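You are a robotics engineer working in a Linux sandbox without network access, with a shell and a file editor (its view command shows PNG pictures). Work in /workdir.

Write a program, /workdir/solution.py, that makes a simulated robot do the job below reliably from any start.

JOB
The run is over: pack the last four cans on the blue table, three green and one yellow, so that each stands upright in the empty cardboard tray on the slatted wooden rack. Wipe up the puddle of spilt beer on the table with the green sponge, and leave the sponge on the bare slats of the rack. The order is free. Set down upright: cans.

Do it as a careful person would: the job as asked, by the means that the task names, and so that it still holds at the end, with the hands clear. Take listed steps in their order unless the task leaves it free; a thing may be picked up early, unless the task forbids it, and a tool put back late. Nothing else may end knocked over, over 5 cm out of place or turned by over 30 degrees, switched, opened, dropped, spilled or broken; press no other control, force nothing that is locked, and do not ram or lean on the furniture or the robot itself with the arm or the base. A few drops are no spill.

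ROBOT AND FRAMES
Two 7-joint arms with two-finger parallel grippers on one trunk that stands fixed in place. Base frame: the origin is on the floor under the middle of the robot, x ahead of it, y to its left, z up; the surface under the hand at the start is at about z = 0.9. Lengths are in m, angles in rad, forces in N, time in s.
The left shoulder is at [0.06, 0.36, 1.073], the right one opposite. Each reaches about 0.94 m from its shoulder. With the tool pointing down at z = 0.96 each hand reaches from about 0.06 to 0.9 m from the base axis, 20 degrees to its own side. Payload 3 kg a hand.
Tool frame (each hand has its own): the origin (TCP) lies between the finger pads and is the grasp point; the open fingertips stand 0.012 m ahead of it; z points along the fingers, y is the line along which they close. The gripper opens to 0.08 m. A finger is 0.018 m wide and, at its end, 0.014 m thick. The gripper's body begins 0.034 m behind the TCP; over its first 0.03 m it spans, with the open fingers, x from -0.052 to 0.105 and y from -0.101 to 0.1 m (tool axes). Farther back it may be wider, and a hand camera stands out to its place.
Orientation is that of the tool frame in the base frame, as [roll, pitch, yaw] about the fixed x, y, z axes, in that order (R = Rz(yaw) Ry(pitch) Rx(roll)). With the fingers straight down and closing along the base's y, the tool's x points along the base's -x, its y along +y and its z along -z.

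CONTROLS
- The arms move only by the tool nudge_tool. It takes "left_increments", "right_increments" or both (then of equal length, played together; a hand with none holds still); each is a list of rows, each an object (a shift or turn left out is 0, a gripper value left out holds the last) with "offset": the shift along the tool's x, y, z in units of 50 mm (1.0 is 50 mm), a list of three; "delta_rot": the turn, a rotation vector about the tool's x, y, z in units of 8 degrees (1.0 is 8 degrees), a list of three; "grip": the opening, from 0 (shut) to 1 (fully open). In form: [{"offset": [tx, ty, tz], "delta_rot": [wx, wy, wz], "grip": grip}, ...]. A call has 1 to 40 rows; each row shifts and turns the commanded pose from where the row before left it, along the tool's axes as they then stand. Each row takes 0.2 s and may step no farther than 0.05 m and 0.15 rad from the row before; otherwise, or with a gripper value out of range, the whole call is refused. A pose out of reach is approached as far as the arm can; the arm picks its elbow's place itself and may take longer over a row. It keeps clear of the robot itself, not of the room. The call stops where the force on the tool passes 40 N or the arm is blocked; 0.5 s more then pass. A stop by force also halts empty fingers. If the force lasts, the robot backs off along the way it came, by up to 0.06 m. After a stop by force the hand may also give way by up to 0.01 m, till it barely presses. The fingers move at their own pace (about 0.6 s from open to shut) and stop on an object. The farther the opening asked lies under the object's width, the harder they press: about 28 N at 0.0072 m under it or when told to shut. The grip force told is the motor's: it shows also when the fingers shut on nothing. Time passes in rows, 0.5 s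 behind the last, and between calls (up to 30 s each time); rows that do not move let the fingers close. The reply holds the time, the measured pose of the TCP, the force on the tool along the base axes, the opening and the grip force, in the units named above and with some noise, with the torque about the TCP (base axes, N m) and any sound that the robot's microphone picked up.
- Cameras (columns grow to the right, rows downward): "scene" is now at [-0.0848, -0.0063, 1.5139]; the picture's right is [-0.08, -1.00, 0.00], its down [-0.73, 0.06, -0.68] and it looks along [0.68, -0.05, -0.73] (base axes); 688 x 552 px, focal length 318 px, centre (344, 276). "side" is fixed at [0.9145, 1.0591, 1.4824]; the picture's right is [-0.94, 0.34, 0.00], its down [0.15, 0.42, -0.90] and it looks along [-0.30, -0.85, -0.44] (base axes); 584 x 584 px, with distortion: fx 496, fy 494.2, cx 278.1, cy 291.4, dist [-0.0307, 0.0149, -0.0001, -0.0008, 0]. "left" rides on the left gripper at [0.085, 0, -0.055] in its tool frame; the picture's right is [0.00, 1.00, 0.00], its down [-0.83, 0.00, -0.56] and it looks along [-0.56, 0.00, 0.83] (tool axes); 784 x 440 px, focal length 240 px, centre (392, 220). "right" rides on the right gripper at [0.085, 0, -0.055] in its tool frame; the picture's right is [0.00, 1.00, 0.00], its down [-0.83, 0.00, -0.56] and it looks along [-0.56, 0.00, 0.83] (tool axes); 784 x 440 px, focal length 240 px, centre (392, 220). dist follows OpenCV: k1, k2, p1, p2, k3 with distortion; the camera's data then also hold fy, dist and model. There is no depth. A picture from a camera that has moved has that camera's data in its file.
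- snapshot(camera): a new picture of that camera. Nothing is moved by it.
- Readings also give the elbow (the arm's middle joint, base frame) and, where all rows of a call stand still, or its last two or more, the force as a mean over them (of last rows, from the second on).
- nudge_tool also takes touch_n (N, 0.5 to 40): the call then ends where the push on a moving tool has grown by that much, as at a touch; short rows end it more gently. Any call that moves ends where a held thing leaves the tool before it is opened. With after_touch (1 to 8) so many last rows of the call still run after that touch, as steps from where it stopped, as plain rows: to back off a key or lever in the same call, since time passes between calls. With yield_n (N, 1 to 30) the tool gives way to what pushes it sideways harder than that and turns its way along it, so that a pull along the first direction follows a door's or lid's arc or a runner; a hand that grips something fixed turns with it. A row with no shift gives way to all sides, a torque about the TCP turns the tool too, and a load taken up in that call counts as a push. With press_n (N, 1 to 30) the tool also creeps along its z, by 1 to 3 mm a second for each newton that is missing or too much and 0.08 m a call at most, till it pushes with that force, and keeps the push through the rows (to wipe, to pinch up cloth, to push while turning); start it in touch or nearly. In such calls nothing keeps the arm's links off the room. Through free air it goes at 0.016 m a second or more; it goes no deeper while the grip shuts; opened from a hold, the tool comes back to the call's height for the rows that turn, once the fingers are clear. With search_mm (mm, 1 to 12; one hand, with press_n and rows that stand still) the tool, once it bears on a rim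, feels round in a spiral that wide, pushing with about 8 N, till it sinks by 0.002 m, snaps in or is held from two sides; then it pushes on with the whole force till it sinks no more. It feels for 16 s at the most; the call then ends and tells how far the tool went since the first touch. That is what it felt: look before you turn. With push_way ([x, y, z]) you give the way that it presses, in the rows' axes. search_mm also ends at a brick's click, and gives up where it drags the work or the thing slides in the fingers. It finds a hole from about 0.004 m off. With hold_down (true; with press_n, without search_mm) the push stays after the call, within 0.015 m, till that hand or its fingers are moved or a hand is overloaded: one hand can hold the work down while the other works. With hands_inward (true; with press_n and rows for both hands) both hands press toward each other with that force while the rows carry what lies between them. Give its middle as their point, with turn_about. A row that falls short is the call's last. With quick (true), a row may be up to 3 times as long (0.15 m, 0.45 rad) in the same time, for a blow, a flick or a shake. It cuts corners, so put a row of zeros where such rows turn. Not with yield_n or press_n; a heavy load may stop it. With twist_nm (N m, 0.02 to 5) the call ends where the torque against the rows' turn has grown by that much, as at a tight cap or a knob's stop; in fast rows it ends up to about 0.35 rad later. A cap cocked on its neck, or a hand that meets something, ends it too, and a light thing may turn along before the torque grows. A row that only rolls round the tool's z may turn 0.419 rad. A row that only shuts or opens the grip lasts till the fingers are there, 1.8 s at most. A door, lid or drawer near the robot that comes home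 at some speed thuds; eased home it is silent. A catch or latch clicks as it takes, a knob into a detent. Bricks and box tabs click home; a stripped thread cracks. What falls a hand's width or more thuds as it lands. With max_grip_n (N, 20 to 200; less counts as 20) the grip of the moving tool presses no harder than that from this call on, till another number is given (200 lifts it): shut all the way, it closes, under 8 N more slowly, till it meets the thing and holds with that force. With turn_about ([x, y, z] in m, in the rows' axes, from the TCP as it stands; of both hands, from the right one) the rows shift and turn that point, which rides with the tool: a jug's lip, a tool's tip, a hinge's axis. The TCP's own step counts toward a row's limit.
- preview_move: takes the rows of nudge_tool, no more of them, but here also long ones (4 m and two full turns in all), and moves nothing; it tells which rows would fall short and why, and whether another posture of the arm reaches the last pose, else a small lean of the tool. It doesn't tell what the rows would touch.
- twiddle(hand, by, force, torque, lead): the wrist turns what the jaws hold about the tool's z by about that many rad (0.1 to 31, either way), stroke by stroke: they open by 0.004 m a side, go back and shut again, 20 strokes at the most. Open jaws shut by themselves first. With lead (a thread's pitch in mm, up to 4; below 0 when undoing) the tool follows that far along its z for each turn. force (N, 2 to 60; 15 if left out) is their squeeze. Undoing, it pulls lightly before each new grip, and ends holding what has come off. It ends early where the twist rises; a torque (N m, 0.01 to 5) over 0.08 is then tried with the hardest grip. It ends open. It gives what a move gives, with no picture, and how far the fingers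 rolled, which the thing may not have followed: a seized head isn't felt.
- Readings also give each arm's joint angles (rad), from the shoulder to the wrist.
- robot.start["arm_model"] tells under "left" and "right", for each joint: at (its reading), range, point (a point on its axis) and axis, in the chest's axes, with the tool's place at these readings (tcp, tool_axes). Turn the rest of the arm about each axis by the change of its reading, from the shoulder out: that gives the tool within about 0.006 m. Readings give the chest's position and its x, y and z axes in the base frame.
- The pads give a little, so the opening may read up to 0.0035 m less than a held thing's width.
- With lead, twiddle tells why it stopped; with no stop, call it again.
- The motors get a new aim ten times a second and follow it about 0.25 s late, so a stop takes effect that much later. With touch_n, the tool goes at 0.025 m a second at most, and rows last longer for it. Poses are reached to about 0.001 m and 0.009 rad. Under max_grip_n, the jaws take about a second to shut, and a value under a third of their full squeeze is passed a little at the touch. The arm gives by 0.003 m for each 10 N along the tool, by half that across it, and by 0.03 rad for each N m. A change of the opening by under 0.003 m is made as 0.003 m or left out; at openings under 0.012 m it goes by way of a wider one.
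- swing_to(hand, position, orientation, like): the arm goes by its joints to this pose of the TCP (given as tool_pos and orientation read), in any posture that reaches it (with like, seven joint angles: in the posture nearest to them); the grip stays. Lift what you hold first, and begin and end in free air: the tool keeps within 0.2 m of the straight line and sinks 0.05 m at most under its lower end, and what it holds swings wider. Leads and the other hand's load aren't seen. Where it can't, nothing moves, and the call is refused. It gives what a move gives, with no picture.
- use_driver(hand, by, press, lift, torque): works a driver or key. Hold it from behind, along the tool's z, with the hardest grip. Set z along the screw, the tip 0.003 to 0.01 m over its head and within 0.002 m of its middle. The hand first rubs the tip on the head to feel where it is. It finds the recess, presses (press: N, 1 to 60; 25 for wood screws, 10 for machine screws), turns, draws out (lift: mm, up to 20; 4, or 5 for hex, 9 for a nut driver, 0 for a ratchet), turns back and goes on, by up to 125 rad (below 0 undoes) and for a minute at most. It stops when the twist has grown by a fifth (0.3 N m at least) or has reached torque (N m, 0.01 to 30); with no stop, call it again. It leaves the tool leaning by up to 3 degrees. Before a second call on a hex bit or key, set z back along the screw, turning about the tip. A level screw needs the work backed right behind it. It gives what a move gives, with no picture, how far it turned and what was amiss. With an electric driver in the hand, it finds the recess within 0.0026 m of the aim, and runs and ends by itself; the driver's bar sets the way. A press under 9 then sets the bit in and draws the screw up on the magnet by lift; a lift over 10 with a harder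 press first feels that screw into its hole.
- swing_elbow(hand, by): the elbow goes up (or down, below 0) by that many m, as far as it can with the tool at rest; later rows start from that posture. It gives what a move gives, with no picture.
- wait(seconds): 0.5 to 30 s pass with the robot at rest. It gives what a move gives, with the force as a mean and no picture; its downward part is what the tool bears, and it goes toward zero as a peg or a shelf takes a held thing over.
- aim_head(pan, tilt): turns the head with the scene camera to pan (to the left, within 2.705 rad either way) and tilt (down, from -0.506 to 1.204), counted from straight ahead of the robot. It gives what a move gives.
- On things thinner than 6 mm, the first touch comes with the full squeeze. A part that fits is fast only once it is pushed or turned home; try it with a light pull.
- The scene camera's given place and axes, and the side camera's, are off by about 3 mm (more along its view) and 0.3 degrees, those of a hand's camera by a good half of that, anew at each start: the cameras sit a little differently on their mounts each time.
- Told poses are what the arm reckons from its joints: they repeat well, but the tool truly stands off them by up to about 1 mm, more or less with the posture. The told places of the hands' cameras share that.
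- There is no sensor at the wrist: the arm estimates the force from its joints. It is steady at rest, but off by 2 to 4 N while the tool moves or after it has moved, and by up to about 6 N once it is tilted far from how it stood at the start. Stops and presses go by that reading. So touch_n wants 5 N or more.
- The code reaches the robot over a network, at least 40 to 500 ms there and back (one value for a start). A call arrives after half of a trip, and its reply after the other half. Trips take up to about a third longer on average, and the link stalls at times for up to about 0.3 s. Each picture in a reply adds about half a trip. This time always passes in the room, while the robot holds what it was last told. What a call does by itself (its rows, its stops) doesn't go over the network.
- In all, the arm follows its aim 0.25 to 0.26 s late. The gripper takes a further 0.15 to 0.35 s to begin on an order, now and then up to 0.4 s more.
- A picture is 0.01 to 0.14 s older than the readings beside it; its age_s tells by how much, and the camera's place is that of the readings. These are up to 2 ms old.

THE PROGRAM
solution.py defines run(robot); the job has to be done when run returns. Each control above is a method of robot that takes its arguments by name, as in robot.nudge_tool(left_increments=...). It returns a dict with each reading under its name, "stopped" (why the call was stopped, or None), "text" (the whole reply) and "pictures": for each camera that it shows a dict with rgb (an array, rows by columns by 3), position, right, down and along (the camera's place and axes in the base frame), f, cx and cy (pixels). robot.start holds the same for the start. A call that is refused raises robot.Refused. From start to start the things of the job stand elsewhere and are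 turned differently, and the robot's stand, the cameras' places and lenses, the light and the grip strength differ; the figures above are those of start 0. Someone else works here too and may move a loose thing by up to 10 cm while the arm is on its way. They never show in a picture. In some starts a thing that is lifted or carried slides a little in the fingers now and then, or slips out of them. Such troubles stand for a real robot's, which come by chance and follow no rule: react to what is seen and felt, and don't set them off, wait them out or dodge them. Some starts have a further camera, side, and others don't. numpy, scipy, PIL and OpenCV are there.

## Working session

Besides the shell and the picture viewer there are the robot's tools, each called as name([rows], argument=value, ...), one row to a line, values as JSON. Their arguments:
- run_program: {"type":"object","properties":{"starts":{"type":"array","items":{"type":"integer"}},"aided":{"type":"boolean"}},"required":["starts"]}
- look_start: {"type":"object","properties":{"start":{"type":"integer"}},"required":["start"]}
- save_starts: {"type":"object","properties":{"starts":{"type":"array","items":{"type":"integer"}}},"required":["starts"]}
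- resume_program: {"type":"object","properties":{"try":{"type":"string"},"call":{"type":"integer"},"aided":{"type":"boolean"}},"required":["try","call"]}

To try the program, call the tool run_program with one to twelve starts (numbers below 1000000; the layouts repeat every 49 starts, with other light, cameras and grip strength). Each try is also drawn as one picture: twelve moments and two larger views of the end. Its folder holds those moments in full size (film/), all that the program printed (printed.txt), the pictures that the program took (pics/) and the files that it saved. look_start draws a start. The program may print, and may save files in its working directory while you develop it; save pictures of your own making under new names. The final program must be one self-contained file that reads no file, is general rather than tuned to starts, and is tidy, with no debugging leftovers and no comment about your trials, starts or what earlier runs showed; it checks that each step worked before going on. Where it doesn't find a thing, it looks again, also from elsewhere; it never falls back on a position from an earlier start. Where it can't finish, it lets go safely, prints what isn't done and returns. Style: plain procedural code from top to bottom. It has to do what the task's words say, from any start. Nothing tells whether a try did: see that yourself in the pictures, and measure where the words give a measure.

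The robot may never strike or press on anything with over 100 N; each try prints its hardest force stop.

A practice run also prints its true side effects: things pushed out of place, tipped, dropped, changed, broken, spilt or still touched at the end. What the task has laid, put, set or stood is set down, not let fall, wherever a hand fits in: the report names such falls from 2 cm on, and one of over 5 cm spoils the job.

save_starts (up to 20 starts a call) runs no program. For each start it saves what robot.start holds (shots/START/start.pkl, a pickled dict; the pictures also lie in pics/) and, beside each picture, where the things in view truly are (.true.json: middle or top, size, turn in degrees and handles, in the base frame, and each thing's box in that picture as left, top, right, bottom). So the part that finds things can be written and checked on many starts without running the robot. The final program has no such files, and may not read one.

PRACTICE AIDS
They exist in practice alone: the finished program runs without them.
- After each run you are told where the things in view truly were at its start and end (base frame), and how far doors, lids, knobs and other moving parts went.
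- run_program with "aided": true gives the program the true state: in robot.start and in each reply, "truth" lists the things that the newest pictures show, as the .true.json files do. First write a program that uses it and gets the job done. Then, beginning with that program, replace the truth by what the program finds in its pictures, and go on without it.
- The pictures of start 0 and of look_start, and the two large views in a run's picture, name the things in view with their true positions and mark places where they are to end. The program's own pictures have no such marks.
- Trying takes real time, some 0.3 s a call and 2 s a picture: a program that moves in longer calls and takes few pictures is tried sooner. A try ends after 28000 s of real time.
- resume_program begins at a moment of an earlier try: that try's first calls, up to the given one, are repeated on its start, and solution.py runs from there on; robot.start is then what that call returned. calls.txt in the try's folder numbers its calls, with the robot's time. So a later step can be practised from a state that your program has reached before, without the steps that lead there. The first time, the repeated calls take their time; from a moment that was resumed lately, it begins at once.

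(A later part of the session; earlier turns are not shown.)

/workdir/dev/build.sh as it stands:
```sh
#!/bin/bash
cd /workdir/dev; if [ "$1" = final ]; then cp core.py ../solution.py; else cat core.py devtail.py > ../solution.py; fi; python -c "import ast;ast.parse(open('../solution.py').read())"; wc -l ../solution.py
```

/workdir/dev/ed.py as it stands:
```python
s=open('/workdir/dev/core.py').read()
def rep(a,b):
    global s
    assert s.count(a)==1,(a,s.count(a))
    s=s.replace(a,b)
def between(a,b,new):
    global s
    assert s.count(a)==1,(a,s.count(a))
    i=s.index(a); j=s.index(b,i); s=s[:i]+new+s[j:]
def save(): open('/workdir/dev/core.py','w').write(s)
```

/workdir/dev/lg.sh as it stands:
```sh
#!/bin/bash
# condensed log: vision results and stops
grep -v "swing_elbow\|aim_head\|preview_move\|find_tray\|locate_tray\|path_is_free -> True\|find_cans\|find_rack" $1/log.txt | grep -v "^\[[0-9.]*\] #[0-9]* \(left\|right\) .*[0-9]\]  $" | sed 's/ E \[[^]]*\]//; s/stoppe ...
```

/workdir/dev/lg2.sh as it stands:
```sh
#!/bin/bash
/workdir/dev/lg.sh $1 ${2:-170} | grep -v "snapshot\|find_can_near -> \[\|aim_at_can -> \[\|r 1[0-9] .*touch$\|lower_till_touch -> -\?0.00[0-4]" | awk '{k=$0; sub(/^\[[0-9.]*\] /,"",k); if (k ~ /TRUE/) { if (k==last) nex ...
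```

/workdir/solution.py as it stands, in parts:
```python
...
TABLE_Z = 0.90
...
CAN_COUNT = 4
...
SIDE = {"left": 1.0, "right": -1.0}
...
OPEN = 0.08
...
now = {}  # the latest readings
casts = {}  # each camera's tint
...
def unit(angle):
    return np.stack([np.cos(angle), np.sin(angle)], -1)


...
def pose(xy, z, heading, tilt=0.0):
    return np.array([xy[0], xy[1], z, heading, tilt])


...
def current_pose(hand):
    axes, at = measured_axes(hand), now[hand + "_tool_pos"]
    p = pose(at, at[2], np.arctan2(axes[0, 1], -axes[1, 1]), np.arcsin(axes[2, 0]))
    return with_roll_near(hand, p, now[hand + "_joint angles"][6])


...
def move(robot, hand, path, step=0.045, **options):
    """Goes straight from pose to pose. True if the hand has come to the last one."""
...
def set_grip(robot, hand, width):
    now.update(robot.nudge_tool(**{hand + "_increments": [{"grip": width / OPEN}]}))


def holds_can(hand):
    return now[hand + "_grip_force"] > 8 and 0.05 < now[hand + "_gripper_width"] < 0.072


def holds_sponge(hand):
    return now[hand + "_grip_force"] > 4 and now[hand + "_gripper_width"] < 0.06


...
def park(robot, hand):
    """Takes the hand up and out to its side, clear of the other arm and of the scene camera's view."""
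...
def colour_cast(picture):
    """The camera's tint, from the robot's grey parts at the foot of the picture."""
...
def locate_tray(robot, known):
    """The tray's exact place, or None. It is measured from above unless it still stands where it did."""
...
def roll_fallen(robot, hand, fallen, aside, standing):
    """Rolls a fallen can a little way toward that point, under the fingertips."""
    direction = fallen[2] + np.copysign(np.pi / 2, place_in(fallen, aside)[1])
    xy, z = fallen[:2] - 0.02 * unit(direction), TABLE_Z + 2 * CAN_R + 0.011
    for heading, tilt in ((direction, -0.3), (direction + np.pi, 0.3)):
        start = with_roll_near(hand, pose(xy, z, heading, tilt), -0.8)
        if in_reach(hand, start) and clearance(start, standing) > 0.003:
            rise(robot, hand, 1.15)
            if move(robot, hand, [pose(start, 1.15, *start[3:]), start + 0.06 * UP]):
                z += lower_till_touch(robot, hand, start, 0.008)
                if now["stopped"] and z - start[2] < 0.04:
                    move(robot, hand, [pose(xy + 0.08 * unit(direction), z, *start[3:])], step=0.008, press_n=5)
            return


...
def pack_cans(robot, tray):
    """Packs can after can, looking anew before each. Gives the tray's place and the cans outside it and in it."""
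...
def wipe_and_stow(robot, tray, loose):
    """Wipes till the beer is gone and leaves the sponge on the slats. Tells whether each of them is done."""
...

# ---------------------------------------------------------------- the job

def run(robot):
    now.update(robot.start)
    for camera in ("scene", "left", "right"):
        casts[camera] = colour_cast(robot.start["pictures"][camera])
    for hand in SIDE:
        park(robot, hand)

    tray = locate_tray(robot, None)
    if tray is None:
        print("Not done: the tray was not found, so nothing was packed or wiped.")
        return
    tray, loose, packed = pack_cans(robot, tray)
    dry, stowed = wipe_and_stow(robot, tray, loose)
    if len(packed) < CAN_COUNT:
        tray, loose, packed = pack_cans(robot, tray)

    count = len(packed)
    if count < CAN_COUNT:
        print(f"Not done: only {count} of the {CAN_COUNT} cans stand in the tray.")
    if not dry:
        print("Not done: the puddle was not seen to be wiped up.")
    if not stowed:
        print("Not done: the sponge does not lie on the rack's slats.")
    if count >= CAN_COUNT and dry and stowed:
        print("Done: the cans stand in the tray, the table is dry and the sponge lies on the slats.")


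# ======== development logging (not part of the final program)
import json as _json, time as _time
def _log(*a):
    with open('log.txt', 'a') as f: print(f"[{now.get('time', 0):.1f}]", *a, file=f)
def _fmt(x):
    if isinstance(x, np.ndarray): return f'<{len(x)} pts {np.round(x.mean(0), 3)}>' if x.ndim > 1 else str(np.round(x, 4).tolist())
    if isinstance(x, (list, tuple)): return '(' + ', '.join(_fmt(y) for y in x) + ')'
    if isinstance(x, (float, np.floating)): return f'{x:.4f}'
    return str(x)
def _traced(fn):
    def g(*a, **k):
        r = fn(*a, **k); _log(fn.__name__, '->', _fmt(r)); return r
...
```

run_program(starts=[135,136,137,138,139,140], aided=true)

```text
start 135: the program ran to its end; ended at 322 s after 181 calls; force stops 0; side effects: none; picture: runs/022_start135/film.png
truly, at the start (base frame, m): dark ale can middle [0.4, -0.117, 0.978], turned -12.0 degrees; empty tray top [0.812, -0.071, 0.945], turned -89.0 degrees; dark ale can middle [0.386, -0.229, 0.978], turned 5.0 degrees; dark ale can middle [0.398, -0.3, 0.978], turned 38.0 degrees; pilsner can middle [0.565, 0.112, 0.978], turned 3.0 degrees; sponge middle [0.436, 0.197, 0.916]; slatted rack top [0.88, 0.145, 0.942], turned -90.0 degrees; can tab middle [0.378, -0.221, 1.054], turned to -0.0 degrees (shut 0.0, open 85.0); can tab middle [0.564, 0.123, 1.054], turned to -0.0 degrees (shut 0.0, open 85.0); can tab middle [0.389, -0.117, 1.054], turned to -0.0 degrees (shut 0.0, open 85.0); can tab middle [0.39, -0.306, 1.054], turned to -0.0 degrees (shut 0.0, open 85.0); scale power key middle [0.576, -0.196, 0.924], slid to -0.0 (shut 0.0, open 0.002); digital scale middle [0.566, -0.13, 0.917], turned 41.0 degrees; scale zero key middle [0.63, -0.148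, 0.924], slid to -0.0 (shut 0.0, open 0.002); empty tray middle [0.812, -0.071, 0.979], turned -89.0 degrees
truly, at the end (base frame, m): dark ale can middle [0.74, -0.212, 1.023], turned 35.0 degrees; empty tray top [0.812, -0.071, 0.945], turned -89.0 degrees; dark ale can middle [0.737, -0.119, 1.023], turned 85.0 degrees; dark ale can middle [0.832, -0.218, 1.023], turned 65.0 degrees; pilsner can middle [0.734, 0.065, 1.023], turned -5.0 degrees; sponge middle [0.77, 0.362, 0.958]; slatted rack top [0.88, 0.145, 0.942], turned -90.0 degrees; far outfeed clamp knob middle [0.498, -0.74, 1.007], turned to 0.0 degrees (shut 0.0, open 180.0)
truly, parts that move: can tab turns from 0 (shut) to 85 (open) degrees: -0 at the start, -0 to -0 on the way, -0 at the end; can tab turns from 0 (shut) to 85 (open) degrees: -0 at the start, -0 to -0 on the way, -0 at the end; can tab turns from 0 (shut) to 85 (open) degrees: -0 at the start, -0 to -0 on the way, -0 at the end; can tab turns from 0 (shut) to 85 (open) degrees: -0 at the start, -0 to -0 on the way, -0 at the end; scale power key slides from 0 (shut) to 2 (open) mm: -0 at the start, -0 to -0 on the way, -0 at the end; scale zero key slides from 0 (shut) to 2 (open) mm: -0 at the start, -0 to -0 on the way, -0 at the end; near outfeed clamp knob turns from 0 (shut) to 180 (open) degrees: 0 at the start, 0 to 0 on the way, 0 at the end; far outfeed clamp knob turns from 0 (shut) to 180 (open) degrees: 0 at the start, 0 to 0 on the way, 0 at the end
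Done: the cans stand in the tray, the table is dry and the sponge lies on the slats.

start 136: the program ran to its end; ended at 271 s after 143 calls; force stops 0; side effects: none; picture: runs/022_start136/film.png
truly, at the start (base frame, m): dark ale can middle [0.392, -0.109, 0.978], turned 125.0 degrees; empty tray top [0.812, -0.021, 0.945], turned -89.0 degrees; dark ale can middle [0.386, -0.179, 0.978], turned 5.0 degrees; dark ale can middle [0.398, -0.25, 0.978], turned 38.0 degrees; pilsner can middle [0.6, 0.198, 0.978], turned 58.0 degrees; sponge middle [0.477, 0.263, 0.916]; slatted rack top [0.88, 0.195, 0.942], turned -90.0 degrees; can tab middle [0.4, -0.117, 1.054], turned to -0.0 degrees (shut 0.0, open 85.0); can tab middle [0.378, -0.171, 1.054], turned to -0.0 degrees (shut 0.0, open 85.0); can tab middle [0.591, 0.204, 1.054], turned to -0.0 degrees (shut 0.0, open 85.0); can tab middle [0.39, -0.256, 1.054], turned to -0.0 degrees (shut 0.0, open 85.0); scale power key middle [0.576, -0.145, 0.924], slid to -0.0 (shut 0.0, open 0.002); digital scale middle [0.566, -0.08, 0.917], turned 41.0 degrees; scale zero key middle [0.63, -0.098, 0.924], slid to -0.0 (shut 0.0, open 0.002); empty tray middle [0.812, -0.021, 0.979], turned -89.0 degrees
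truly, at the end (base frame, m): dark ale can middle [0.729, 0.023, 1.023], turned -69.0 degrees; empty tray top [0.812, -0.021, 0.945], turned -89.0 degrees; dark ale can middle [0.732, -0.062, 1.023], turned 102.0 degrees; dark ale can middle [0.733, -0.163, 1.023], turned 110.0 degrees; pilsner can middle [0.729, 0.118, 1.023], turned 27.0 degrees; sponge middle [0.756, 0.433, 0.958]; slatted rack top [0.88, 0.195, 0.942], turned -90.0 degrees; near outfeed clamp knob middle [0.302, -0.69, 1.007], turned to 0.0 degrees (shut 0.0, open 180.0); far outfeed clamp knob middle [0.498, -0.69, 1.007], turned to 0.0 degrees (shut 0.0, open 180.0); air regulator knob middle [0.439, -0.893, 1.236], turned to 0.0 degrees (shut -135.0, open 135.0)
truly, parts that move: can tab turns from 0 (shut) to 85 (open) degrees: -0 at the start, -0 to -0 on the way, -0 at the end; can tab turns from 0 (shut) to 85 (open) degrees: -0 at the start, -0 to -0 on the way, -0 at the end; can tab turns from 0 (shut) to 85 (open) degrees: -0 at the start, -0 to -0 on the way, -0 at the end; can tab turns from 0 (shut) to 85 (open) degrees: -0 at the start, -0 to -0 on the way, -0 at the end; scale power key slides from 0 (shut) to 2 (open) mm: -0 at the start, -0 to -0 on the way, -0 at the end; scale zero key slides from 0 (shut) to 2 (open) mm: -0 at the start, -0 to -0 on the way, -0 at the end; near outfeed clamp knob turns from 0 (shut) to 180 (open) degrees: 0 at the start, 0 to 0 on the way, 0 at the end; far outfeed clamp knob turns from 0 (shut) to 180 (open) degrees: 0 at the start, 0 to 0 on the way, 0 at the end
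Done: the cans stand in the tray, the table is dry and the sponge lies on the slats.

start 137: the program ran to its end; ended at 435 s after 254 calls; force stops 0; side effects: can tipped; can on the floor; can was dropped, not set down; picture: runs/022_start137/film.png
truly, at the start (base frame, m): dark ale can middle [0.44, -0.137, 0.978], turned 3.0 degrees; empty tray top [0.862, -0.071, 0.945], turned -89.0 degrees; dark ale can middle [0.436, -0.229, 0.978], turned 5.0 degrees; dark ale can middle [0.448, -0.3, 0.978], turned 38.0 degrees; pilsner can middle [0.626, 0.126, 0.978], turned -75.0 degrees; sponge middle [0.612, 0.455, 0.916]; slatted rack top [0.93, 0.145, 0.942], turned -90.0 degrees; can tab middle [0.636, 0.129, 1.054], turned to -0.0 degrees (shut 0.0, open 85.0); can tab middle [0.428, -0.221, 1.054], turned to -0.0 degrees (shut 0.0, open 85.0); can tab middle [0.44, -0.306, 1.054], turned to -0.0 degrees (shut 0.0, open 85.0); can tab middle [0.43, -0.139, 1.054], turned to -0.0 degrees (shut 0.0, open 85.0); scale power key middle [0.626, -0.195, 0.924], slid to -0.0 (shut 0.0, open 0.002); scale zero key middle [0.68, -0.148, 0.924], slid to -0.0 (shut 0.0, open 0.002); digital scale middle [0.616, -0.13, 0.917], turned 41.0 degrees; empty tray middle [0.862, -0.071, 0.979], turned -89.0 degrees
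truly, at the end (base frame, m): dark ale can middle [0.505, -0.49, 0.033], turned 71.0 degrees; empty tray top [0.864, -0.071, 0.945], turned -89.0 degrees; dark ale can middle [0.789, -0.12, 1.023], turned 63.0 degrees; dark ale can middle [0.793, -0.217, 1.023], turned 109.0 degrees; pilsner can middle [0.787, -0.037, 1.023], turned 178.0 degrees; sponge middle [0.806, 0.435, 0.958]; slatted rack top [0.93, 0.145, 0.942], turned -90.0 degrees; far outfeed clamp knob middle [0.548, -0.74, 1.007], turned to 0.0 degrees (shut 0.0, open 180.0)
truly, parts that move: can tab turns from 0 (shut) to 85 (open) degrees: -0 at the start, -0 to -0 on the way, -0 at the end; can tab turns from 0 (shut) to 85 (open) degrees: -0 at the start, -0 to -0 on the way, -0 at the end; can tab turns from 0 (shut) to 85 (open) degrees: -0 at the start, -0 to -0 on the way, -0 at the end; can tab turns from 0 (shut) to 85 (open) degrees: -0 at the start, -0 to -0 on the way, -0 at the end; scale power key slides from 0 (shut) to 2 (open) mm: -0 at the start, -0 to -0 on the way, -0 at the end; scale zero key slides from 0 (shut) to 2 (open) mm: -0 at the start, -0 to -0 on the way, -0 at the end; far outfeed clamp knob turns from 0 (shut) to 180 (open) degrees: 0 at the start, 0 to 0 on the way, 0 at the end; can tab turns from 0 (shut) to 85 (open) degrees: -0 at the start, -0 to -0 on the way, -0 at the end
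Not done: only 3 of the 4 cans stand in the tray.

start 138: the program ran to its end; ended at 439 s after 206 calls; force stops 0; side effects: none; picture: runs/022_start138/film.png
truly, at the start (base frame, m): dark ale can middle [0.392, -0.159, 0.978], turned 125.0 degrees; empty tray top [0.812, -0.071, 0.945], turned -89.0 degrees; dark ale can middle [0.386, -0.229, 0.978], turned 5.0 degrees; dark ale can middle [0.398, -0.3, 0.978], turned 38.0 degrees; pilsner can middle [0.585, 0.122, 0.978], turned 86.0 degrees; sponge middle [0.395, 0.303, 0.916]; slatted rack top [0.88, 0.145, 0.942], turned -90.0 degrees; can tab middle [0.574, 0.123, 1.054], turned to -0.0 degrees (shut 0.0, open 85.0); can tab middle [0.4, -0.167, 1.054], turned to -0.0 degrees (shut 0.0, open 85.0); can tab middle [0.378, -0.221, 1.054], turned to -0.0 degrees (shut 0.0, open 85.0); can tab middle [0.39, -0.306, 1.054], turned to -0.0 degrees (shut 0.0, open 85.0); scale power key middle [0.576, -0.196, 0.924], slid to -0.0 (shut 0.0, open 0.002); scale zero key middle [0.63, -0.148, 0.924], slid to -0.0 (shut 0.0, open 0.002); digital scale middle [0.566, -0.13, 0.917], turned 41.0 degrees; empty tray middle [0.812, -0.071, 0.979], turned -89.0 degrees
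truly, at the end (base frame, m): dark ale can middle [0.834, -0.218, 1.023], turned -157.0 degrees; empty tray top [0.823, -0.07, 0.945], turned -92.0 degrees; dark ale can middle [0.746, -0.116, 1.023], turned 155.0 degrees; dark ale can middle [0.746, -0.211, 1.023], turned 45.0 degrees; pilsner can middle [0.754, 0.08, 1.023], turned 47.0 degrees; sponge middle [0.763, 0.362, 0.958]; slatted rack top [0.88, 0.145, 0.942], turned -90.0 degrees; far outfeed clamp knob middle [0.498, -0.74, 1.007], turned to 0.0 degrees (shut 0.0, open 180.0)
truly, parts that move: can tab turns from 0 (shut) to 85 (open) degrees: -0 at the start, -0 to -0 on the way, -0 at the end; can tab turns from 0 (shut) to 85 (open) degrees: -0 at the start, -0 to -0 on the way, -0 at the end; can tab turns from 0 (shut) to 85 (open) degrees: -0 at the start, -0 to -0 on the way, -0 at the end; can tab turns from 0 (shut) to 85 (open) degrees: -0 at the start, -0 to -0 on the way, -0 at the end; scale power key slides from 0 (shut) to 2 (open) mm: -0 at the start, -0 to -0 on the way, -0 at the end; scale zero key slides from 0 (shut) to 2 (open) mm: -0 at the start, -0 to -0 on the way, -0 at the end; near outfeed clamp knob turns from 0 (shut) to 180 (open) degrees: 0 at the start, 0 to 0 on the way, 0 at the end; far outfeed clamp knob turns from 0 (shut) to 180 (open) degrees: 0 at the start, 0 to 0 on the way, 0 at the end
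Done: the cans stand in the tray, the table is dry and the sponge lies on the slats.

start 139: the program ran to its end; ended at 935 s after 488 calls; force stops 0; side effects: can tipped; can on the floor; can was dropped, not set down; picture: runs/022_start139/film.png
truly, at the start (base frame, m): dark ale can middle [0.342, -0.209, 0.978], turned 125.0 degrees; empty tray top [0.762, -0.121, 0.945], turned -89.0 degrees; dark ale can middle [0.336, -0.279, 0.978], turned 5.0 degrees; dark ale can middle [0.348, -0.35, 0.978], turned 38.0 degrees; pilsner can middle [0.464, 0.166, 0.978], turned 87.0 degrees; sponge middle [0.425, 0.401, 0.916]; slatted rack top [0.83, 0.095, 0.942], turned -90.0 degrees; can tab middle [0.453, 0.166, 1.054], turned to -0.0 degrees (shut 0.0, open 85.0); scale zero key middle [0.58, -0.198, 0.924], slid to -0.0 (shut 0.0, open 0.002); scale power key middle [0.526, -0.246, 0.924], slid to -0.0 (shut 0.0, open 0.002); digital scale middle [0.516, -0.18, 0.917], turned 41.0 degrees; empty tray middle [0.762, -0.121, 0.979], turned -89.0 degrees; can tab middle [0.35, -0.217, 1.054], turned to -0.0 degrees (shut 0.0, open 85.0); can tab middle [0.328, -0.271, 1.054], turned to -0.0 degrees (shut 0.0, open 85.0); can tab middle [0.34, -0.356, 1.054], turned to -0.0 degrees (shut 0.0, open 85.0); four-pack carrier middle [0.982, 0.1, 0.948], turned -89.0 degrees
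truly, at the end (base frame, m): dark ale can middle [0.684, -0.082, 1.023], turned 124.0 degrees; empty tray top [0.762, -0.121, 0.945], turned -89.0 degrees; dark ale can middle [0.688, -0.266, 1.023], turned 21.0 degrees; dark ale can middle [0.586, -0.343, 0.033], turned -8.0 degrees; pilsner can middle [0.687, -0.168, 1.023], turned 165.0 degrees; sponge middle [0.711, 0.371, 0.958]; slatted rack top [0.83, 0.095, 0.942], turned -90.0 degrees; far outfeed clamp knob middle [0.448, -0.79, 1.007], turned to 0.0 degrees (shut 0.0, open 180.0); red stop button middle [0.65, 0.633, 0.967], slid to -0.0 (shut 0.0, open 0.005)
truly, parts that move: can tab turns from 0 (shut) to 85 (open) degrees: -0 at the start, -0 to -0 on the way, -0 at the end; scale zero key slides from 0 (shut) to 2 (open) mm: -0 at the start, -0 to -0 on the way, -0 at the end; scale power key slides from 0 (shut) to 2 (open) mm: -0 at the start, -0 to -0 on the way, -0 at the end; can tab turns from 0 (shut) to 85 (open) degrees: -0 at the start, -0 to -0 on the way, -0 at the end; can tab turns from 0 (shut) to 85 (open) degrees: -0 at the start, -0 to -0 on the way, -0 at the end; can tab turns from 0 (shut) to 85 (open) degrees: -0 at the start, -0 to -0 on the way, -0 at the end; red stop button slides from 0 (shut) to 5 (open) mm: -0 at the start, -0 to -0 on the way, -0 at the end; far outfeed clamp knob turns from 0 (shut) to 180 (open) degrees: 0 at the start, 0 to 0 on the way, 0 at the end
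Not done: only 3 of the 4 cans stand in the tray.

start 140: the program ran to its end; ended at 258 s after 143 calls; force stops 0; side effects: none; picture: runs/022_start140/film.png
truly, at the start (base frame, m): dark ale can middle [0.446, -0.169, 0.978], turned -110.0 degrees; empty tray top [0.862, -0.121, 0.945], turned -89.0 degrees; dark ale can middle [0.436, -0.279, 0.978], turned 5.0 degrees; dark ale can middle [0.448, -0.35, 0.978], turned 38.0 degrees; pilsner can middle [0.633, 0.2, 0.978], turned -121.0 degrees; sponge middle [0.493, 0.156, 0.916]; slatted rack top [0.93, 0.095, 0.942], turned -90.0 degrees; can tab middle [0.428, -0.271, 1.054], turned to -0.0 degrees (shut 0.0, open 85.0); can tab middle [0.448, -0.159, 1.054], turned to -0.0 degrees (shut 0.0, open 85.0); can tab middle [0.44, -0.356, 1.054], turned to -0.0 degrees (shut 0.0, open 85.0); can tab middle [0.642, 0.194, 1.054], turned to -0.0 degrees (shut 0.0, open 85.0); scale power key middle [0.626, -0.246, 0.924], slid to -0.0 (shut 0.0, open 0.002); digital scale middle [0.616, -0.18, 0.917], turned 41.0 degrees; scale zero key middle [0.68, -0.198, 0.924], slid to -0.0 (shut 0.0, open 0.002); empty tray middle [0.862, -0.121, 0.979], turned -89.0 degrees
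truly, at the end (base frame, m): dark ale can middle [0.879, -0.266, 1.023], turned -86.0 degrees; dark ale can middle [0.786, -0.081, 1.023], turned 77.0 degrees; dark ale can middle [0.789, -0.268, 1.023], turned 126.0 degrees; pilsner can middle [0.781, 0.018, 1.023], turned 159.0 degrees; sponge middle [0.802, 0.361, 0.958]; slatted rack top [0.93, 0.095, 0.942], turned -90.0 degrees; near outfeed clamp knob middle [0.352, -0.79, 1.007], turned to 0.0 degrees (shut 0.0, open 180.0); far outfeed clamp knob middle [0.548, -0.79, 1.007], turned to 0.0 degrees (shut 0.0, open 180.0); air regulator knob middle [0.489, -0.994, 1.236], turned to 0.0 degrees (shut -135.0, open 135.0)
truly, parts that move: can tab turns from 0 (shut) to 85 (open) degrees: -0 at the start, -0 to -0 on the way, -0 at the end; can tab turns from 0 (shut) to 85 (open) degrees: -0 at the start, -0 to -0 on the way, -0 at the end; can tab turns from 0 (shut) to 85 (open) degrees: -0 at the start, -0 to -0 on the way, -0 at the end; can tab turns from 0 (shut) to 85 (open) degrees: -0 at the start, -0 to -0 on the way, -0 at the end; scale power key slides from 0 (shut) to 2 (open) mm: -0 at the start, -0 to -0 on the way, -0 at the end; scale zero key slides from 0 (shut) to 2 (open) mm: -0 at the start, -0 to -0 on the way, -0 at the end; near outfeed clamp knob turns from 0 (shut) to 180 (open) degrees: 0 at the start, 0 to 0 on the way, 0 at the end; far outfeed clamp knob turns from 0 (shut) to 180 (open) degrees: 0 at the start, 0 to 0 on the way, 0 at the end
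Done: the cans stand in the tray, the table is dry and the sponge lies on the slats.
```

```bash
cd /workdir; for s in 135 136 137 138 139 140; do echo == $s; dev/lg2.sh runs/022_start$s 130 | grep "LET GO\|left the tool\|TRUE\|stand_up\|take_fallen\|roll_fallen\|plan_shift -> None" | head -24; done
```

```text
== 135
[34.9] LET GO at [0.5898, 0.0899, 1.0953]
[103.5] LET GO at [0.3958, -0.3024, 1.0902]
== 136
[69.5] LET GO at [0.394, -0.1106, 1.0988]
[101.2] LET GO at [0.622, -0.0647, 1.1488]
== 137
[34.0] LET GO at [0.6691, 0.0657, 1.1256]
[68.6] LET GO at [0.6736, -0.2203, 1.1851]
[77.3]    TRUE G [0.505, -0.49, 0.033] tilt 90 dir 2.81
[123.5] #72 right 17  [0.4344, -0.2293, 1.1353] F [2.6, 0.8, 0.5] w 0.0 20.9 STOP r 4 (right hand): the held thing left the tool
[392.8] stand_up -> False
== 138
[81.3] LET GO at [0.4103, -0.2205, 1.0947]
[115.3] LET GO at [0.6217, -0.033, 1.1789]
[125.7]    TRUE G [0.579, 0.094, 0.933] tilt 90 dir 4.0
[209.9]    TRUE G [0.59, 0.084, 0.933] tilt 90 dir 0.87
[218.9] plan_shift -> None
[232.6] roll_fallen -> None
[238.1]    TRUE G [0.488, 0.166, 0.933] tilt 90 dir 0.91
[255.3] take_fallen -> True
[265.3]    TRUE G [0.487, 0.158, 0.933] tilt 90 dir 0.98
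[304.1] take_fallen -> True
[318.4]    TRUE G [0.485, 0.162, 0.933] tilt 90 dir 4.12
[341.4] stand_up -> True
== 139
[73.9] LET GO at [0.5551, 0.0425, 1.0952]
[83.4]    TRUE Y [0.453, 0.004, 0.933] tilt 90 dir 4.28
[194.3] LET GO at [0.5284, -0.2044, 1.0904]
[204.1]    TRUE G [0.586, -0.343, 0.033] tilt 90 dir 1.43
[204.1]    TRUE Y [0.453, 0.004, 0.933] tilt 90 dir 4.28
[210.6]    TRUE G [0.586, -0.343, 0.033] tilt 90 dir 1.43
[210.6]    TRUE Y [0.453, 0.004, 0.933] tilt 90 dir 4.28
[216.1]    TRUE G [0.586, -0.343, 0.033] tilt 90 dir 1.43
[216.1]    TRUE Y [0.453, 0.004, 0.933] tilt 90 dir 4.28
[216.1]    TRUE G [0.586, -0.343, 0.033] tilt 90 dir 1.43
[216.1]    TRUE Y [0.453, 0.004, 0.933] tilt 90 dir 4.28
[216.1]    TRUE G [0.586, -0.343, 0.033] tilt 90 dir 1.43
[216.1]    TRUE Y [0.453, 0.004, 0.933] tilt 90 dir 4.28
[216.1]    TRUE G [0.586, -0.343, 0.033] tilt 90 dir 1.43
[216.1]    TRUE Y [0.453, 0.004, 0.933] tilt 90 dir 4.28
[221.4]    TRUE G [0.586, -0.343, 0.033] tilt 90 dir 1.43
[221.4]    TRUE Y [0.453, 0.004, 0.933] tilt 90 dir 4.28
[229.5]    TRUE G [0.586, -0.343, 0.033] tilt 90 dir 1.43
[229.5]    TRUE Y [0.453, 0.004, 0.933] tilt 90 dir 4.28
[240.0]    TRUE G [0.586, -0.343, 0.033] tilt 90 dir 1.43
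[240.0]    TRUE Y [0.453, 0.004, 0.933] tilt 90 dir 4.28
[249.2]    TRUE G [0.586, -0.343, 0.033] tilt 90 dir 1.43
[249.2]    TRUE Y [0.453, 0.004, 0.933] tilt 90 dir 4.28
[254.2]    TRUE G [0.586, -0.343, 0.033] tilt 90 dir 1.43
== 140
[66.5] LET GO at [0.5257, -0.2756, 1.0948]
[130.2] LET GO at [0.6467, -0.2811, 1.0954]
```

```bash
cd /workdir; cat dev/exp_land.py; for d in runs/019_*; do echo == $d; grep "LAND\|TRIAL\|RESULT" $d/log.txt | cut -c1-170 | head -40; done; cat runs/019_*/printed.txt | head -60
```

```text
def _truth(robot):
    T = robot.snapshot(camera='scene')['truth']
    return [t for t in T if t['name'].endswith(' can')], T
def run(robot):
    robot = _Proxy(robot); now.update(robot.start)
    for camera in ("scene", "left", "right"): casts[camera] = colour_cast(robot.start["pictures"][camera])
    for hand in SIDE: park(robot, hand)
    cans, T = _truth(robot)
    t = [t for t in T if t['name'] == 'empty tray'][0]; tray = np.array([*t.get('top', t.get('centre'))[:2], np.radians(t['yaw'] + 90)])
    rng = np.random.default_rng(int(np.asarray(robot.start['pictures']['scene']['rgb'], float).sum()) % 100000)
    sp = [t for t in T if t['name'] == 'sponge'][0]
    s = find_sponge(look(robot, 'scene')); spot = find_rack_spot(look(robot, 'scene'), 'left', tray)
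    pick_sponge(robot, 'left', s, -1.4); lay_down(robot, 'left', spot); park(robot, 'left')
    combos = [(h, v) for h in (0.025, 0.045, 0.064) for v in (0.012, 0.03)]
    for n in range(24):
        h, v = combos[n % 6]
        cans, T = _truth(robot)
        y = [t for t in cans if t['name'].startswith('pils') and t['centre'][2] > 0.9]
        if not y: return
        y = y[0]; others = [np.append(t['centre'][:2], 1.057) for t in cans if t is not y]
        if y.get('tilt', 0) > 20:
            stand_up(robot, np.array([*y['centre'][:2], np.radians(y['yaw'] + 90), TABLE_Z]), others, tray); continue
        can = np.append(y['centre'][:2], 1.057); tilt = rng.choice([0.0, 0.22, 0.44])
        g, = plan_grasp('left', can, tilt, others)[1]
        mid = point_in(tray, -0.31, 0.36)
        d = mid - can[:2]; d = d / np.linalg.norm(d) if np.linalg.norm(d) > 0.03 else unit(rng.uniform(0, 6.28))
        move(robot, 'left', [g + 0.1 * UP, g + 0.05 * UP]); move(robot, 'left', [g], step=0.012); set_grip(robot, 'left', 0)
        a = g + h * UP; b = pose(can[:2] + d * v * 5, a[2], g[3] - 0.5 * v / 0.03, tilt)
        rows = rows_for('left', [a, b], v * 1.01, 0.14); rows[-4]['grip'] = 1.0
        now.update(robot.nudge_tool(left_increments=rows)); st = now['stopped']; set_grip(robot, 'left', OPEN)
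        rise(robot, 'left', 1.17); robot.wait(seconds=1.5); move(robot, 'left', [pose(point_in(tray, -0.35, 0.6), 1.25, g[3])])
        y = [t for t in _truth(robot)[0] if t['name'].startswith('pils')]
        _log('LAND', h, v, tilt, 'tilt', y[0].get('tilt', 0) if y else None, y and np.round(y[0]['centre'][:2] - b[:2], 3), st)
== runs/019_start105
[52.5] LAND 0.025 0.012 0.0 tilt 0 [ 0.013 -0.032] None
[68.5] LAND 0.025 0.03 0.0 tilt 90 [-0.019 -0.021] None
[211.1] LAND 0.025 0.012 0.44 tilt 90 [-0.02  -0.062] None
[273.7] LAND 0.045 0.012 0.44 tilt 0 [0.018 0.032] None
[288.6] LAND 0.045 0.03 0.44 tilt 90 [-0.159  0.034] None
== runs/019_start106
[50.0] LAND 0.025 0.012 0.22 tilt 90 [-0.038 -0.075] None
[185.2] LAND 0.045 0.012 0.22 tilt 0 [0.023 0.031] None
[200.3] LAND 0.045 0.03 0.22 tilt 0 [-0.008 -0.11 ] None
[216.2] LAND 0.064 0.012 0.0 tilt 90 [ 0.066 -0.081] None
[323.8] LAND 0.025 0.012 0.44 tilt 90 [-0.039 -0.05 ] None
[457.1] LAND 0.045 0.012 0.22 tilt 0 [ 0.038 -0.007] None
[473.3] LAND 0.045 0.03 0.44 tilt 90 [-0.105 -0.133] None
[597.0] LAND 0.064 0.03 0.44 tilt 69 [ 0.115 -0.118] None
[738.5] LAND 0.045 0.012 0.22 tilt 0 [ 0.04  -0.002] None
[754.1] LAND 0.045 0.03 0.44 tilt 0 [ 0.1   -0.004] None
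[769.2] LAND 0.064 0.012 0.0 tilt 0 [-0.012 -0.011] None
[784.1] LAND 0.064 0.03 0.22 tilt 0 [0.053 0.078] None
[798.8] LAND 0.025 0.012 0.44 tilt 0 [0.033 0.012] None
[814.1] LAND 0.025 0.03 0.0 tilt 0 [-0.077 -0.051] None
[830.1] LAND 0.045 0.012 0.0 tilt 0 [-0.039  0.003] None
[845.0] LAND 0.045 0.03 0.0 tilt 0 [0.086 0.02 ] None
[860.7] LAND 0.064 0.012 0.0 tilt 0 [-0.042  0.006] None
[875.0] LAND 0.064 0.03 0.0 tilt 0 [-0.031 -0.074] None
== runs/019_start108
[47.6] LAND 0.025 0.012 0.44 tilt 0 [ 0.014 -0.031] None
[61.5] LAND 0.025 0.03 0.22 tilt 90 [0.002 0.001] None
[514.6] LAND 0.025 0.03 0.0 tilt 0 [0.013 0.086] None
[529.1] LAND 0.045 0.012 0.44 tilt 0 [-0.025  0.033] None
[542.3] LAND 0.045 0.03 0.44 tilt 90 [0.07  0.021] None
[639.2] LAND 0.064 0.03 0.22 tilt 0 [ 0.066 -0.026] None
[653.3] LAND 0.025 0.012 0.0 tilt 0 [0.047 0.003] None
[667.0] LAND 0.025 0.03 0.44 tilt 0 [-0.079 -0.01 ] None
[681.3] LAND 0.045 0.012 0.0 tilt 90 [-0.328  0.259] None
```

```bash
cd /workdir; sed -n '/^\[209\./,/^\[240\./p' runs/022_start138/log.txt | sed 's/ E \[[^]]*\]//; s/stopped in row/r/; s/the force on the tool changed.*/touch/' | cut -c1-200 | head -32; sed -n '/^\[318\./,/^\[337\./p' runs/021_start120/log.txt | sed 's/ E \[[^]]*\]//; s/stopped in row/r/; s/the force on the tool changed.*/touch/' | cut -c1-200 | head -22
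```

```text
[209.9] #101 snapshot scene
[209.9]    TRUE dark ale can [0.59, 0.084, 0.933] tilt 90 dir 0.87
[209.9] find_tray -> [0.8179, -0.0787, -0.028]
[209.9] locate_tray -> [0.8262, -0.0689, -0.028]
[209.9] #102 snapshot scene
[209.9]    TRUE dark ale can [0.59, 0.084, 0.933] tilt 90 dir 0.87
[209.9] find_cans -> ([0.7532, 0.079, 1.102], [0.7464, -0.2138, 1.102], [0.8318, -0.2192, 1.102])
[209.9] find_fallen -> [0.6126, 0.0904, 0.85]
[209.9] plan_packing -> ()
[209.9] #103 snapshot scene
[209.9]    TRUE dark ale can [0.59, 0.084, 0.933] tilt 90 dir 0.87
[209.9] find_clear_place -> (left, left, [0.4839, 0.1609, 0.9631])
[209.9] #104 left 12  [0.6121, 0.0905, 1.1509] F [0.4, -0.1, 2.8] w 0.0796 0.0  
[216.3] #105 snapshot left
[216.3]    TRUE dark ale can [0.59, 0.084, 0.933] tilt 90 dir 0.87
[216.3] find_fallen -> [0.5899, 0.0779, 0.925]
[216.3] #106 left 1  [0.5892, 0.0769, 1.1498] F [-1.6, -0.3, 3.9] w 0.0796 0.0  
[218.9] #107 snapshot left
[218.9]    TRUE dark ale can [0.59, 0.084, 0.933] tilt 90 dir 0.87
[218.9] find_fallen -> [0.5939, 0.0798, 0.9]
[218.9] plan_shift -> None
[218.9] #108 left 15  [0.6101, 0.0674, 1.037] F [-0.7, 0.3, 2.3] w 0.0796 0.0  
[223.3] #109 left 9 {'touch_n': 8} [0.61, 0.0678, 0.9967] F [-0.6, 0.4, 3.1] w 0.0796 0.1  
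[226.0] #110 left 12 {'touch_n': 5} [0.6099, 0.0675, 0.9736] F [-0.5, 0.1, 2.5] w 0.0796 0.0 STOP r 12 (left hand): touch
[229.5] lower_till_touch -> -0.0034
[229.5] #111 left 11 {'press_n': 5} [0.5502, 0.1144, 0.9582] F [-0.8, 1.3, 3.1] w 0.0796 0.1  
[232.6] roll_fallen -> None
[232.6] #112 left 7  [0.5498, 0.1154, 1.1497] F [0.2, 0.2, 1.4] w 0.0796 0.1  
[234.8] #113 left 12  [0.5932, 0.0793, 1.1504] F [0.9, -0.2, 2.6] w 0.0796 0.0  
[238.1] #114 snapshot left
[238.1]    TRUE dark ale can [0.488, 0.166, 0.933] tilt 90 dir 0.91
[238.1] find_fallen -> [0.4855, 0.1683, 0.875]
[318.0] #52 snapshot left
[318.0]    TRUE pilsner can [0.595, 0.025, 0.933] tilt 90 dir -1.01
[318.0] find_fallen -> [0.6001, 0.0273, -1.05]
[318.0] plan_shift -> None
[318.0] #53 left 15  [0.6186, 0.0372, 1.0368] F [-0.2, -0.9, 1.1] w 0.08 0.1  
[322.5] #54 left 8 {'touch_n': 8} [0.6168, 0.0372, 0.9971] F [0.4, -0.6, 1.1] w 0.08 0.0  
[325.0] #55 left 12 {'touch_n': 5} [0.6177, 0.038, 0.9733] F [-0.4, -1.0, 0.5] w 0.08 0.1 STOP r 12 (left hand): touch
[328.2] lower_till_touch -> -0.0037
[328.2] #56 left 11 {'press_n': 5} [0.548, -0.0024, 0.9768] F [1.4, -3.5, 3.6] w 0.0796 0.1  
[331.2] roll_fallen -> None
[331.2] #57 left 6  [0.5469, -0.0011, 1.1477] F [0.7, -0.3, 0.8] w 0.08 0.1  
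[333.2] #58 left 12  [0.6006, 0.028, 1.1495] F [-0.6, 0.0, 0.6] w 0.08 0.1  
[336.6] #59 snapshot left
[336.6]    TRUE pilsner can [0.567, 0.02, 0.933] tilt 90 dir 2.44
[336.6] find_fallen -> [0.5668, 0.0188, -0.725]
[336.6] #60 left 21  [0.5668, 0.0183, 1.1502] F [-0.9, 0.1, 0.5] w 0.08 0.0  
[342.2] #61 snapshot left
[342.2]    TRUE pilsner can [0.567, 0.02, 0.933] tilt 90 dir 2.44
[342.2] find_fallen -> [0.567, 0.0161, -0.675]
[342.2] plan_shift -> ([0.567, 0.0161, 0.937, 2.4666, 0.0], [0.4747, 0.4617, 0.937, 4.7892, 0.0])
[342.2] #62 left 23  [0.5669, 0.0161, 1.1498] F [-0.1, 0.0, 1.0] w 0.08 0.1  
[348.2] #63 left 7 {'touch_n': 8} [0.5667, 0.0158, 1.0269] F [-1.3, -0.6, 1.0] w 0.08 0.1  
```

```bash
cd /workdir/dev; cat moved.py; cat moved2.py | head -40
```

```text
import json,glob,sys,numpy as np
for d in sorted(glob.glob(sys.argv[1] if len(sys.argv)>1 else '/workdir/runs/0*')):
    try: recs=[json.loads(l) for l in open(d+'/truth.jsonl')]
    except Exception: continue
    known={}
    for r in recs:
        for t in r['truth']:
            n=t['name']
            if 'tab' in n or 'knob' in n or 'key' in n or 'button' in n: continue
            k=n+('/top' if 'top' in t and 'centre' not in t else '')
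            c=np.array(t.get('centre',t.get('top')))
            L=known.setdefault(k,[])
            if not any(np.linalg.norm(c-x)<.004 for x in L):
                if len(L)>=(3 if n=='dark ale can' else 1) and not (n.endswith('can') and c[2]>1.0) and not (n=='sponge' and c[2]>.95):
                    print(d[14:],r.get('n'),round(r.get('time',0)),r['cam'],k,c,'nearest earlier',np.round(min(np.linalg.norm(c-x) for x in L),3))
                L.append(c)
from util import *
import glob
for d in sorted(glob.glob('/workdir/runs/0*')):
    try: recs=[json.loads(l) for l in open(d+'/truth.jsonl')]
    except Exception: continue
    s=int(d.split('start')[-1]); _,tr=load(s%49)
    out=[]
    for r in recs[:3]:
      for t in r['truth']:
        n=t['name']
        if n.endswith(' can') or n in('sponge','empty tray'):
            c=np.array(t.get('centre',t.get('top')))[:2]
            ref=[np.array(x.get('centre',x.get('top')))[:2] for x in tr['things'] if x['name']==n] or [tr['tray']]
            e=min(np.linalg.norm(c-x) for x in ref)
            if e>.004: out.append((r.get('n'),n,round(e,3)))
    print(d[14:],out[:4], end='; ' if not out else '\n')
```

```bash
cd /workdir/dev; python moved.py '/workdir/runs/016*' | cut -c1-140 | head -30; echo; python moved.py '/workdir/runs/02[02]*' | grep -v " can " | cut -c1-140 | grep -v 020_start120 | head -20; python moved2.py | cut -c1-1500 | tail -12
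```

```text
016_start107 78 165 scene pilsner can [0.57  0.166 0.978] nearest earlier 0.034

020_start118 56 113 scene empty tray/top [ 0.817 -0.121  0.945] nearest earlier 0.005
022_start138 60 126 scene empty tray/top [ 0.823 -0.07   0.945] nearest earlier 0.011
022_start138 62 132 right empty tray [ 0.823 -0.07   0.979] nearest earlier 0.011
012_start15 []; 012_start51 []; 012_start81 []; 012_start85 []; 014_start101 [(18, 'dark ale can', np.float64(0.539)), (20, 'dark ale can', np.float64(0.539))]
014_start102 [(19, 'dark ale can', np.float64(0.151)), (21, 'dark ale can', np.float64(0.151))]
014_start103 [(19, 'dark ale can', np.float64(0.444)), (19, 'sponge', np.float64(0.008)), (21, 'dark ale can', np.float64(0.444)), (21, 'sponge', np.float64(0.008))]
014_start104 [(19, 'dark ale can', np.float64(0.181)), (21, 'dark ale can', np.float64(0.181))]
015_start101 []; 015_start15 []; 015_start51 []; 015_start85 [(12, 'pilsner can', np.float64(0.01))]
016_start105 []; 016_start106 []; 016_start107 []; 016_start108 []; 016_start109 []; 016_start110 []; 016_start111 []; 016_start112 []; 016_start114 []; 016_start134 []; 017_start101 [(19, 'dark ale can', np.float64(1.131)), (19, 'sponge', np.float64(0.034)), (21, 'dark ale can', np.float64(1.131)), (21, 'sponge', np.float64(0.034))]
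017_start102 [(19, 'dark ale can', np.float64(0.144)), (21, 'dark ale can', np.float64(0.144))]
017_start104 [(19, 'dark ale can', np.float64(0.205)), (21, 'dark ale can', np.float64(0.205))]
017_start117 [(19, 'dark ale can', np.float64(0.608)), (19, 'sponge', np.float64(0.089)), (21, 'dark ale can', np.float64(0.608)), (21, 'sponge', np.float64(0.089))]
017_start118 [(19, 'dark ale can', np.float64(0.549)), (19, 'sponge', np.float64(0.028)), (21, 'dark ale can', np.float64(0.549)), (21, 'sponge', np.float64(0.028))]
018_start119 []; 018_start120 []; 018_start121 []; 018_start122 []; 018_start123 []; 018_start124 []; 019_start105 []; 019_start106 []; 019_start108 []; 020_start117 []; 020_start118 []; 020_start119 []; 020_start120 []; 020_start121 []; 020_start122 []; 021_start120 [(1, 'dark ale can', np.float64(0.383)), (1, 'empty tray', np.float64(0.019)), (1, 'dark ale can', np.float64(0.44)), (1, 'dark ale can', np.float64(0.348))]
022_start135 []; 022_start136 []; 022_start137 []; 022_start138 []; 022_start139 []; 022_start140 []; 
```

```bash
cd /workdir/dev; python - <<'E'
from ed import *
import ed
rep('xy, z = fallen[:2] - 0.02 * unit(direction)','xy, z = fallen[:2] - 0.01 * unit(direction)')
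rep('pose(xy + 0.08 * unit(direction), z','pose(xy + 0.066 * unit(direction), z')
i=ed.s.index('# ---------------------------------------------------------------- the job')
ed.s=ed.s[:i]+'''# ---------------------------------------------------------------- the job

def let_go(robot, hand):
    """Sets down whatever the hand holds and parks it."""
    if holds_can(hand) or holds_sponge(hand):
        p = current_pose(hand)
        move(robot, hand, [pose(p, TABLE_Z, *p[3:])], step=0.005, touch_n=8)
    set_grip(robot, hand, OPEN)
    park(robot, hand)


def run(robot):
    now.update(robot.start)
    for camera in ("scene", "left", "right"):
        casts[camera] = colour_cast(robot.start["pictures"][camera])

    packed, dry, stowed = [], False, False
    try:
        for hand in SIDE:
            park(robot, hand)
        tray = locate_tray(robot, None)
        if tray is None:
            print("The tray was not found.")
        else:
            tray, loose, packed = pack_cans(robot, tray)
            dry, stowed = wipe_and_stow(robot, tray, loose)
            if len(packed) < CAN_COUNT:
                tray, loose, packed = pack_cans(robot, tray)
    except robot.Refused as refusal:
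        print(f"The robot refused a call: {refusal}")
        for hand in SIDE:
            let_go(robot, hand)

    if len(packed) < CAN_COUNT:
        print(f"Not done: only {len(packed)} of the {CAN_COUNT} cans were seen to stand in the tray.")
    if not dry:
        print("Not done: the puddle was not seen to be wiped up.")
    if not stowed:
        print("Not done: the sponge was not seen to lie on the rack's slats.")
    if len(packed) >= CAN_COUNT and dry and stowed:
        print("Done: the cans stand in the tray, the table is dry and the sponge lies on the slats.")
'''
save()
E
./build.sh final; python - <<'E'
import re,ast
s=open('/workdir/solution.py').read()
t=ast.parse(s)
names=[n.name for n in t.body if isinstance(n,ast.FunctionDef)]+[x.id for n in t.body if isinstance(n,ast.Assign) for tg in n.targets for x in ast.walk(tg) if isinstance(x,ast.Name)]
print([n for n in names if len(re.findall(r'\b'+n+r'\b',s))<2], max(map(len,s.splitlines())))
E
```

```text
1035 ../solution.py
['run'] 117
```

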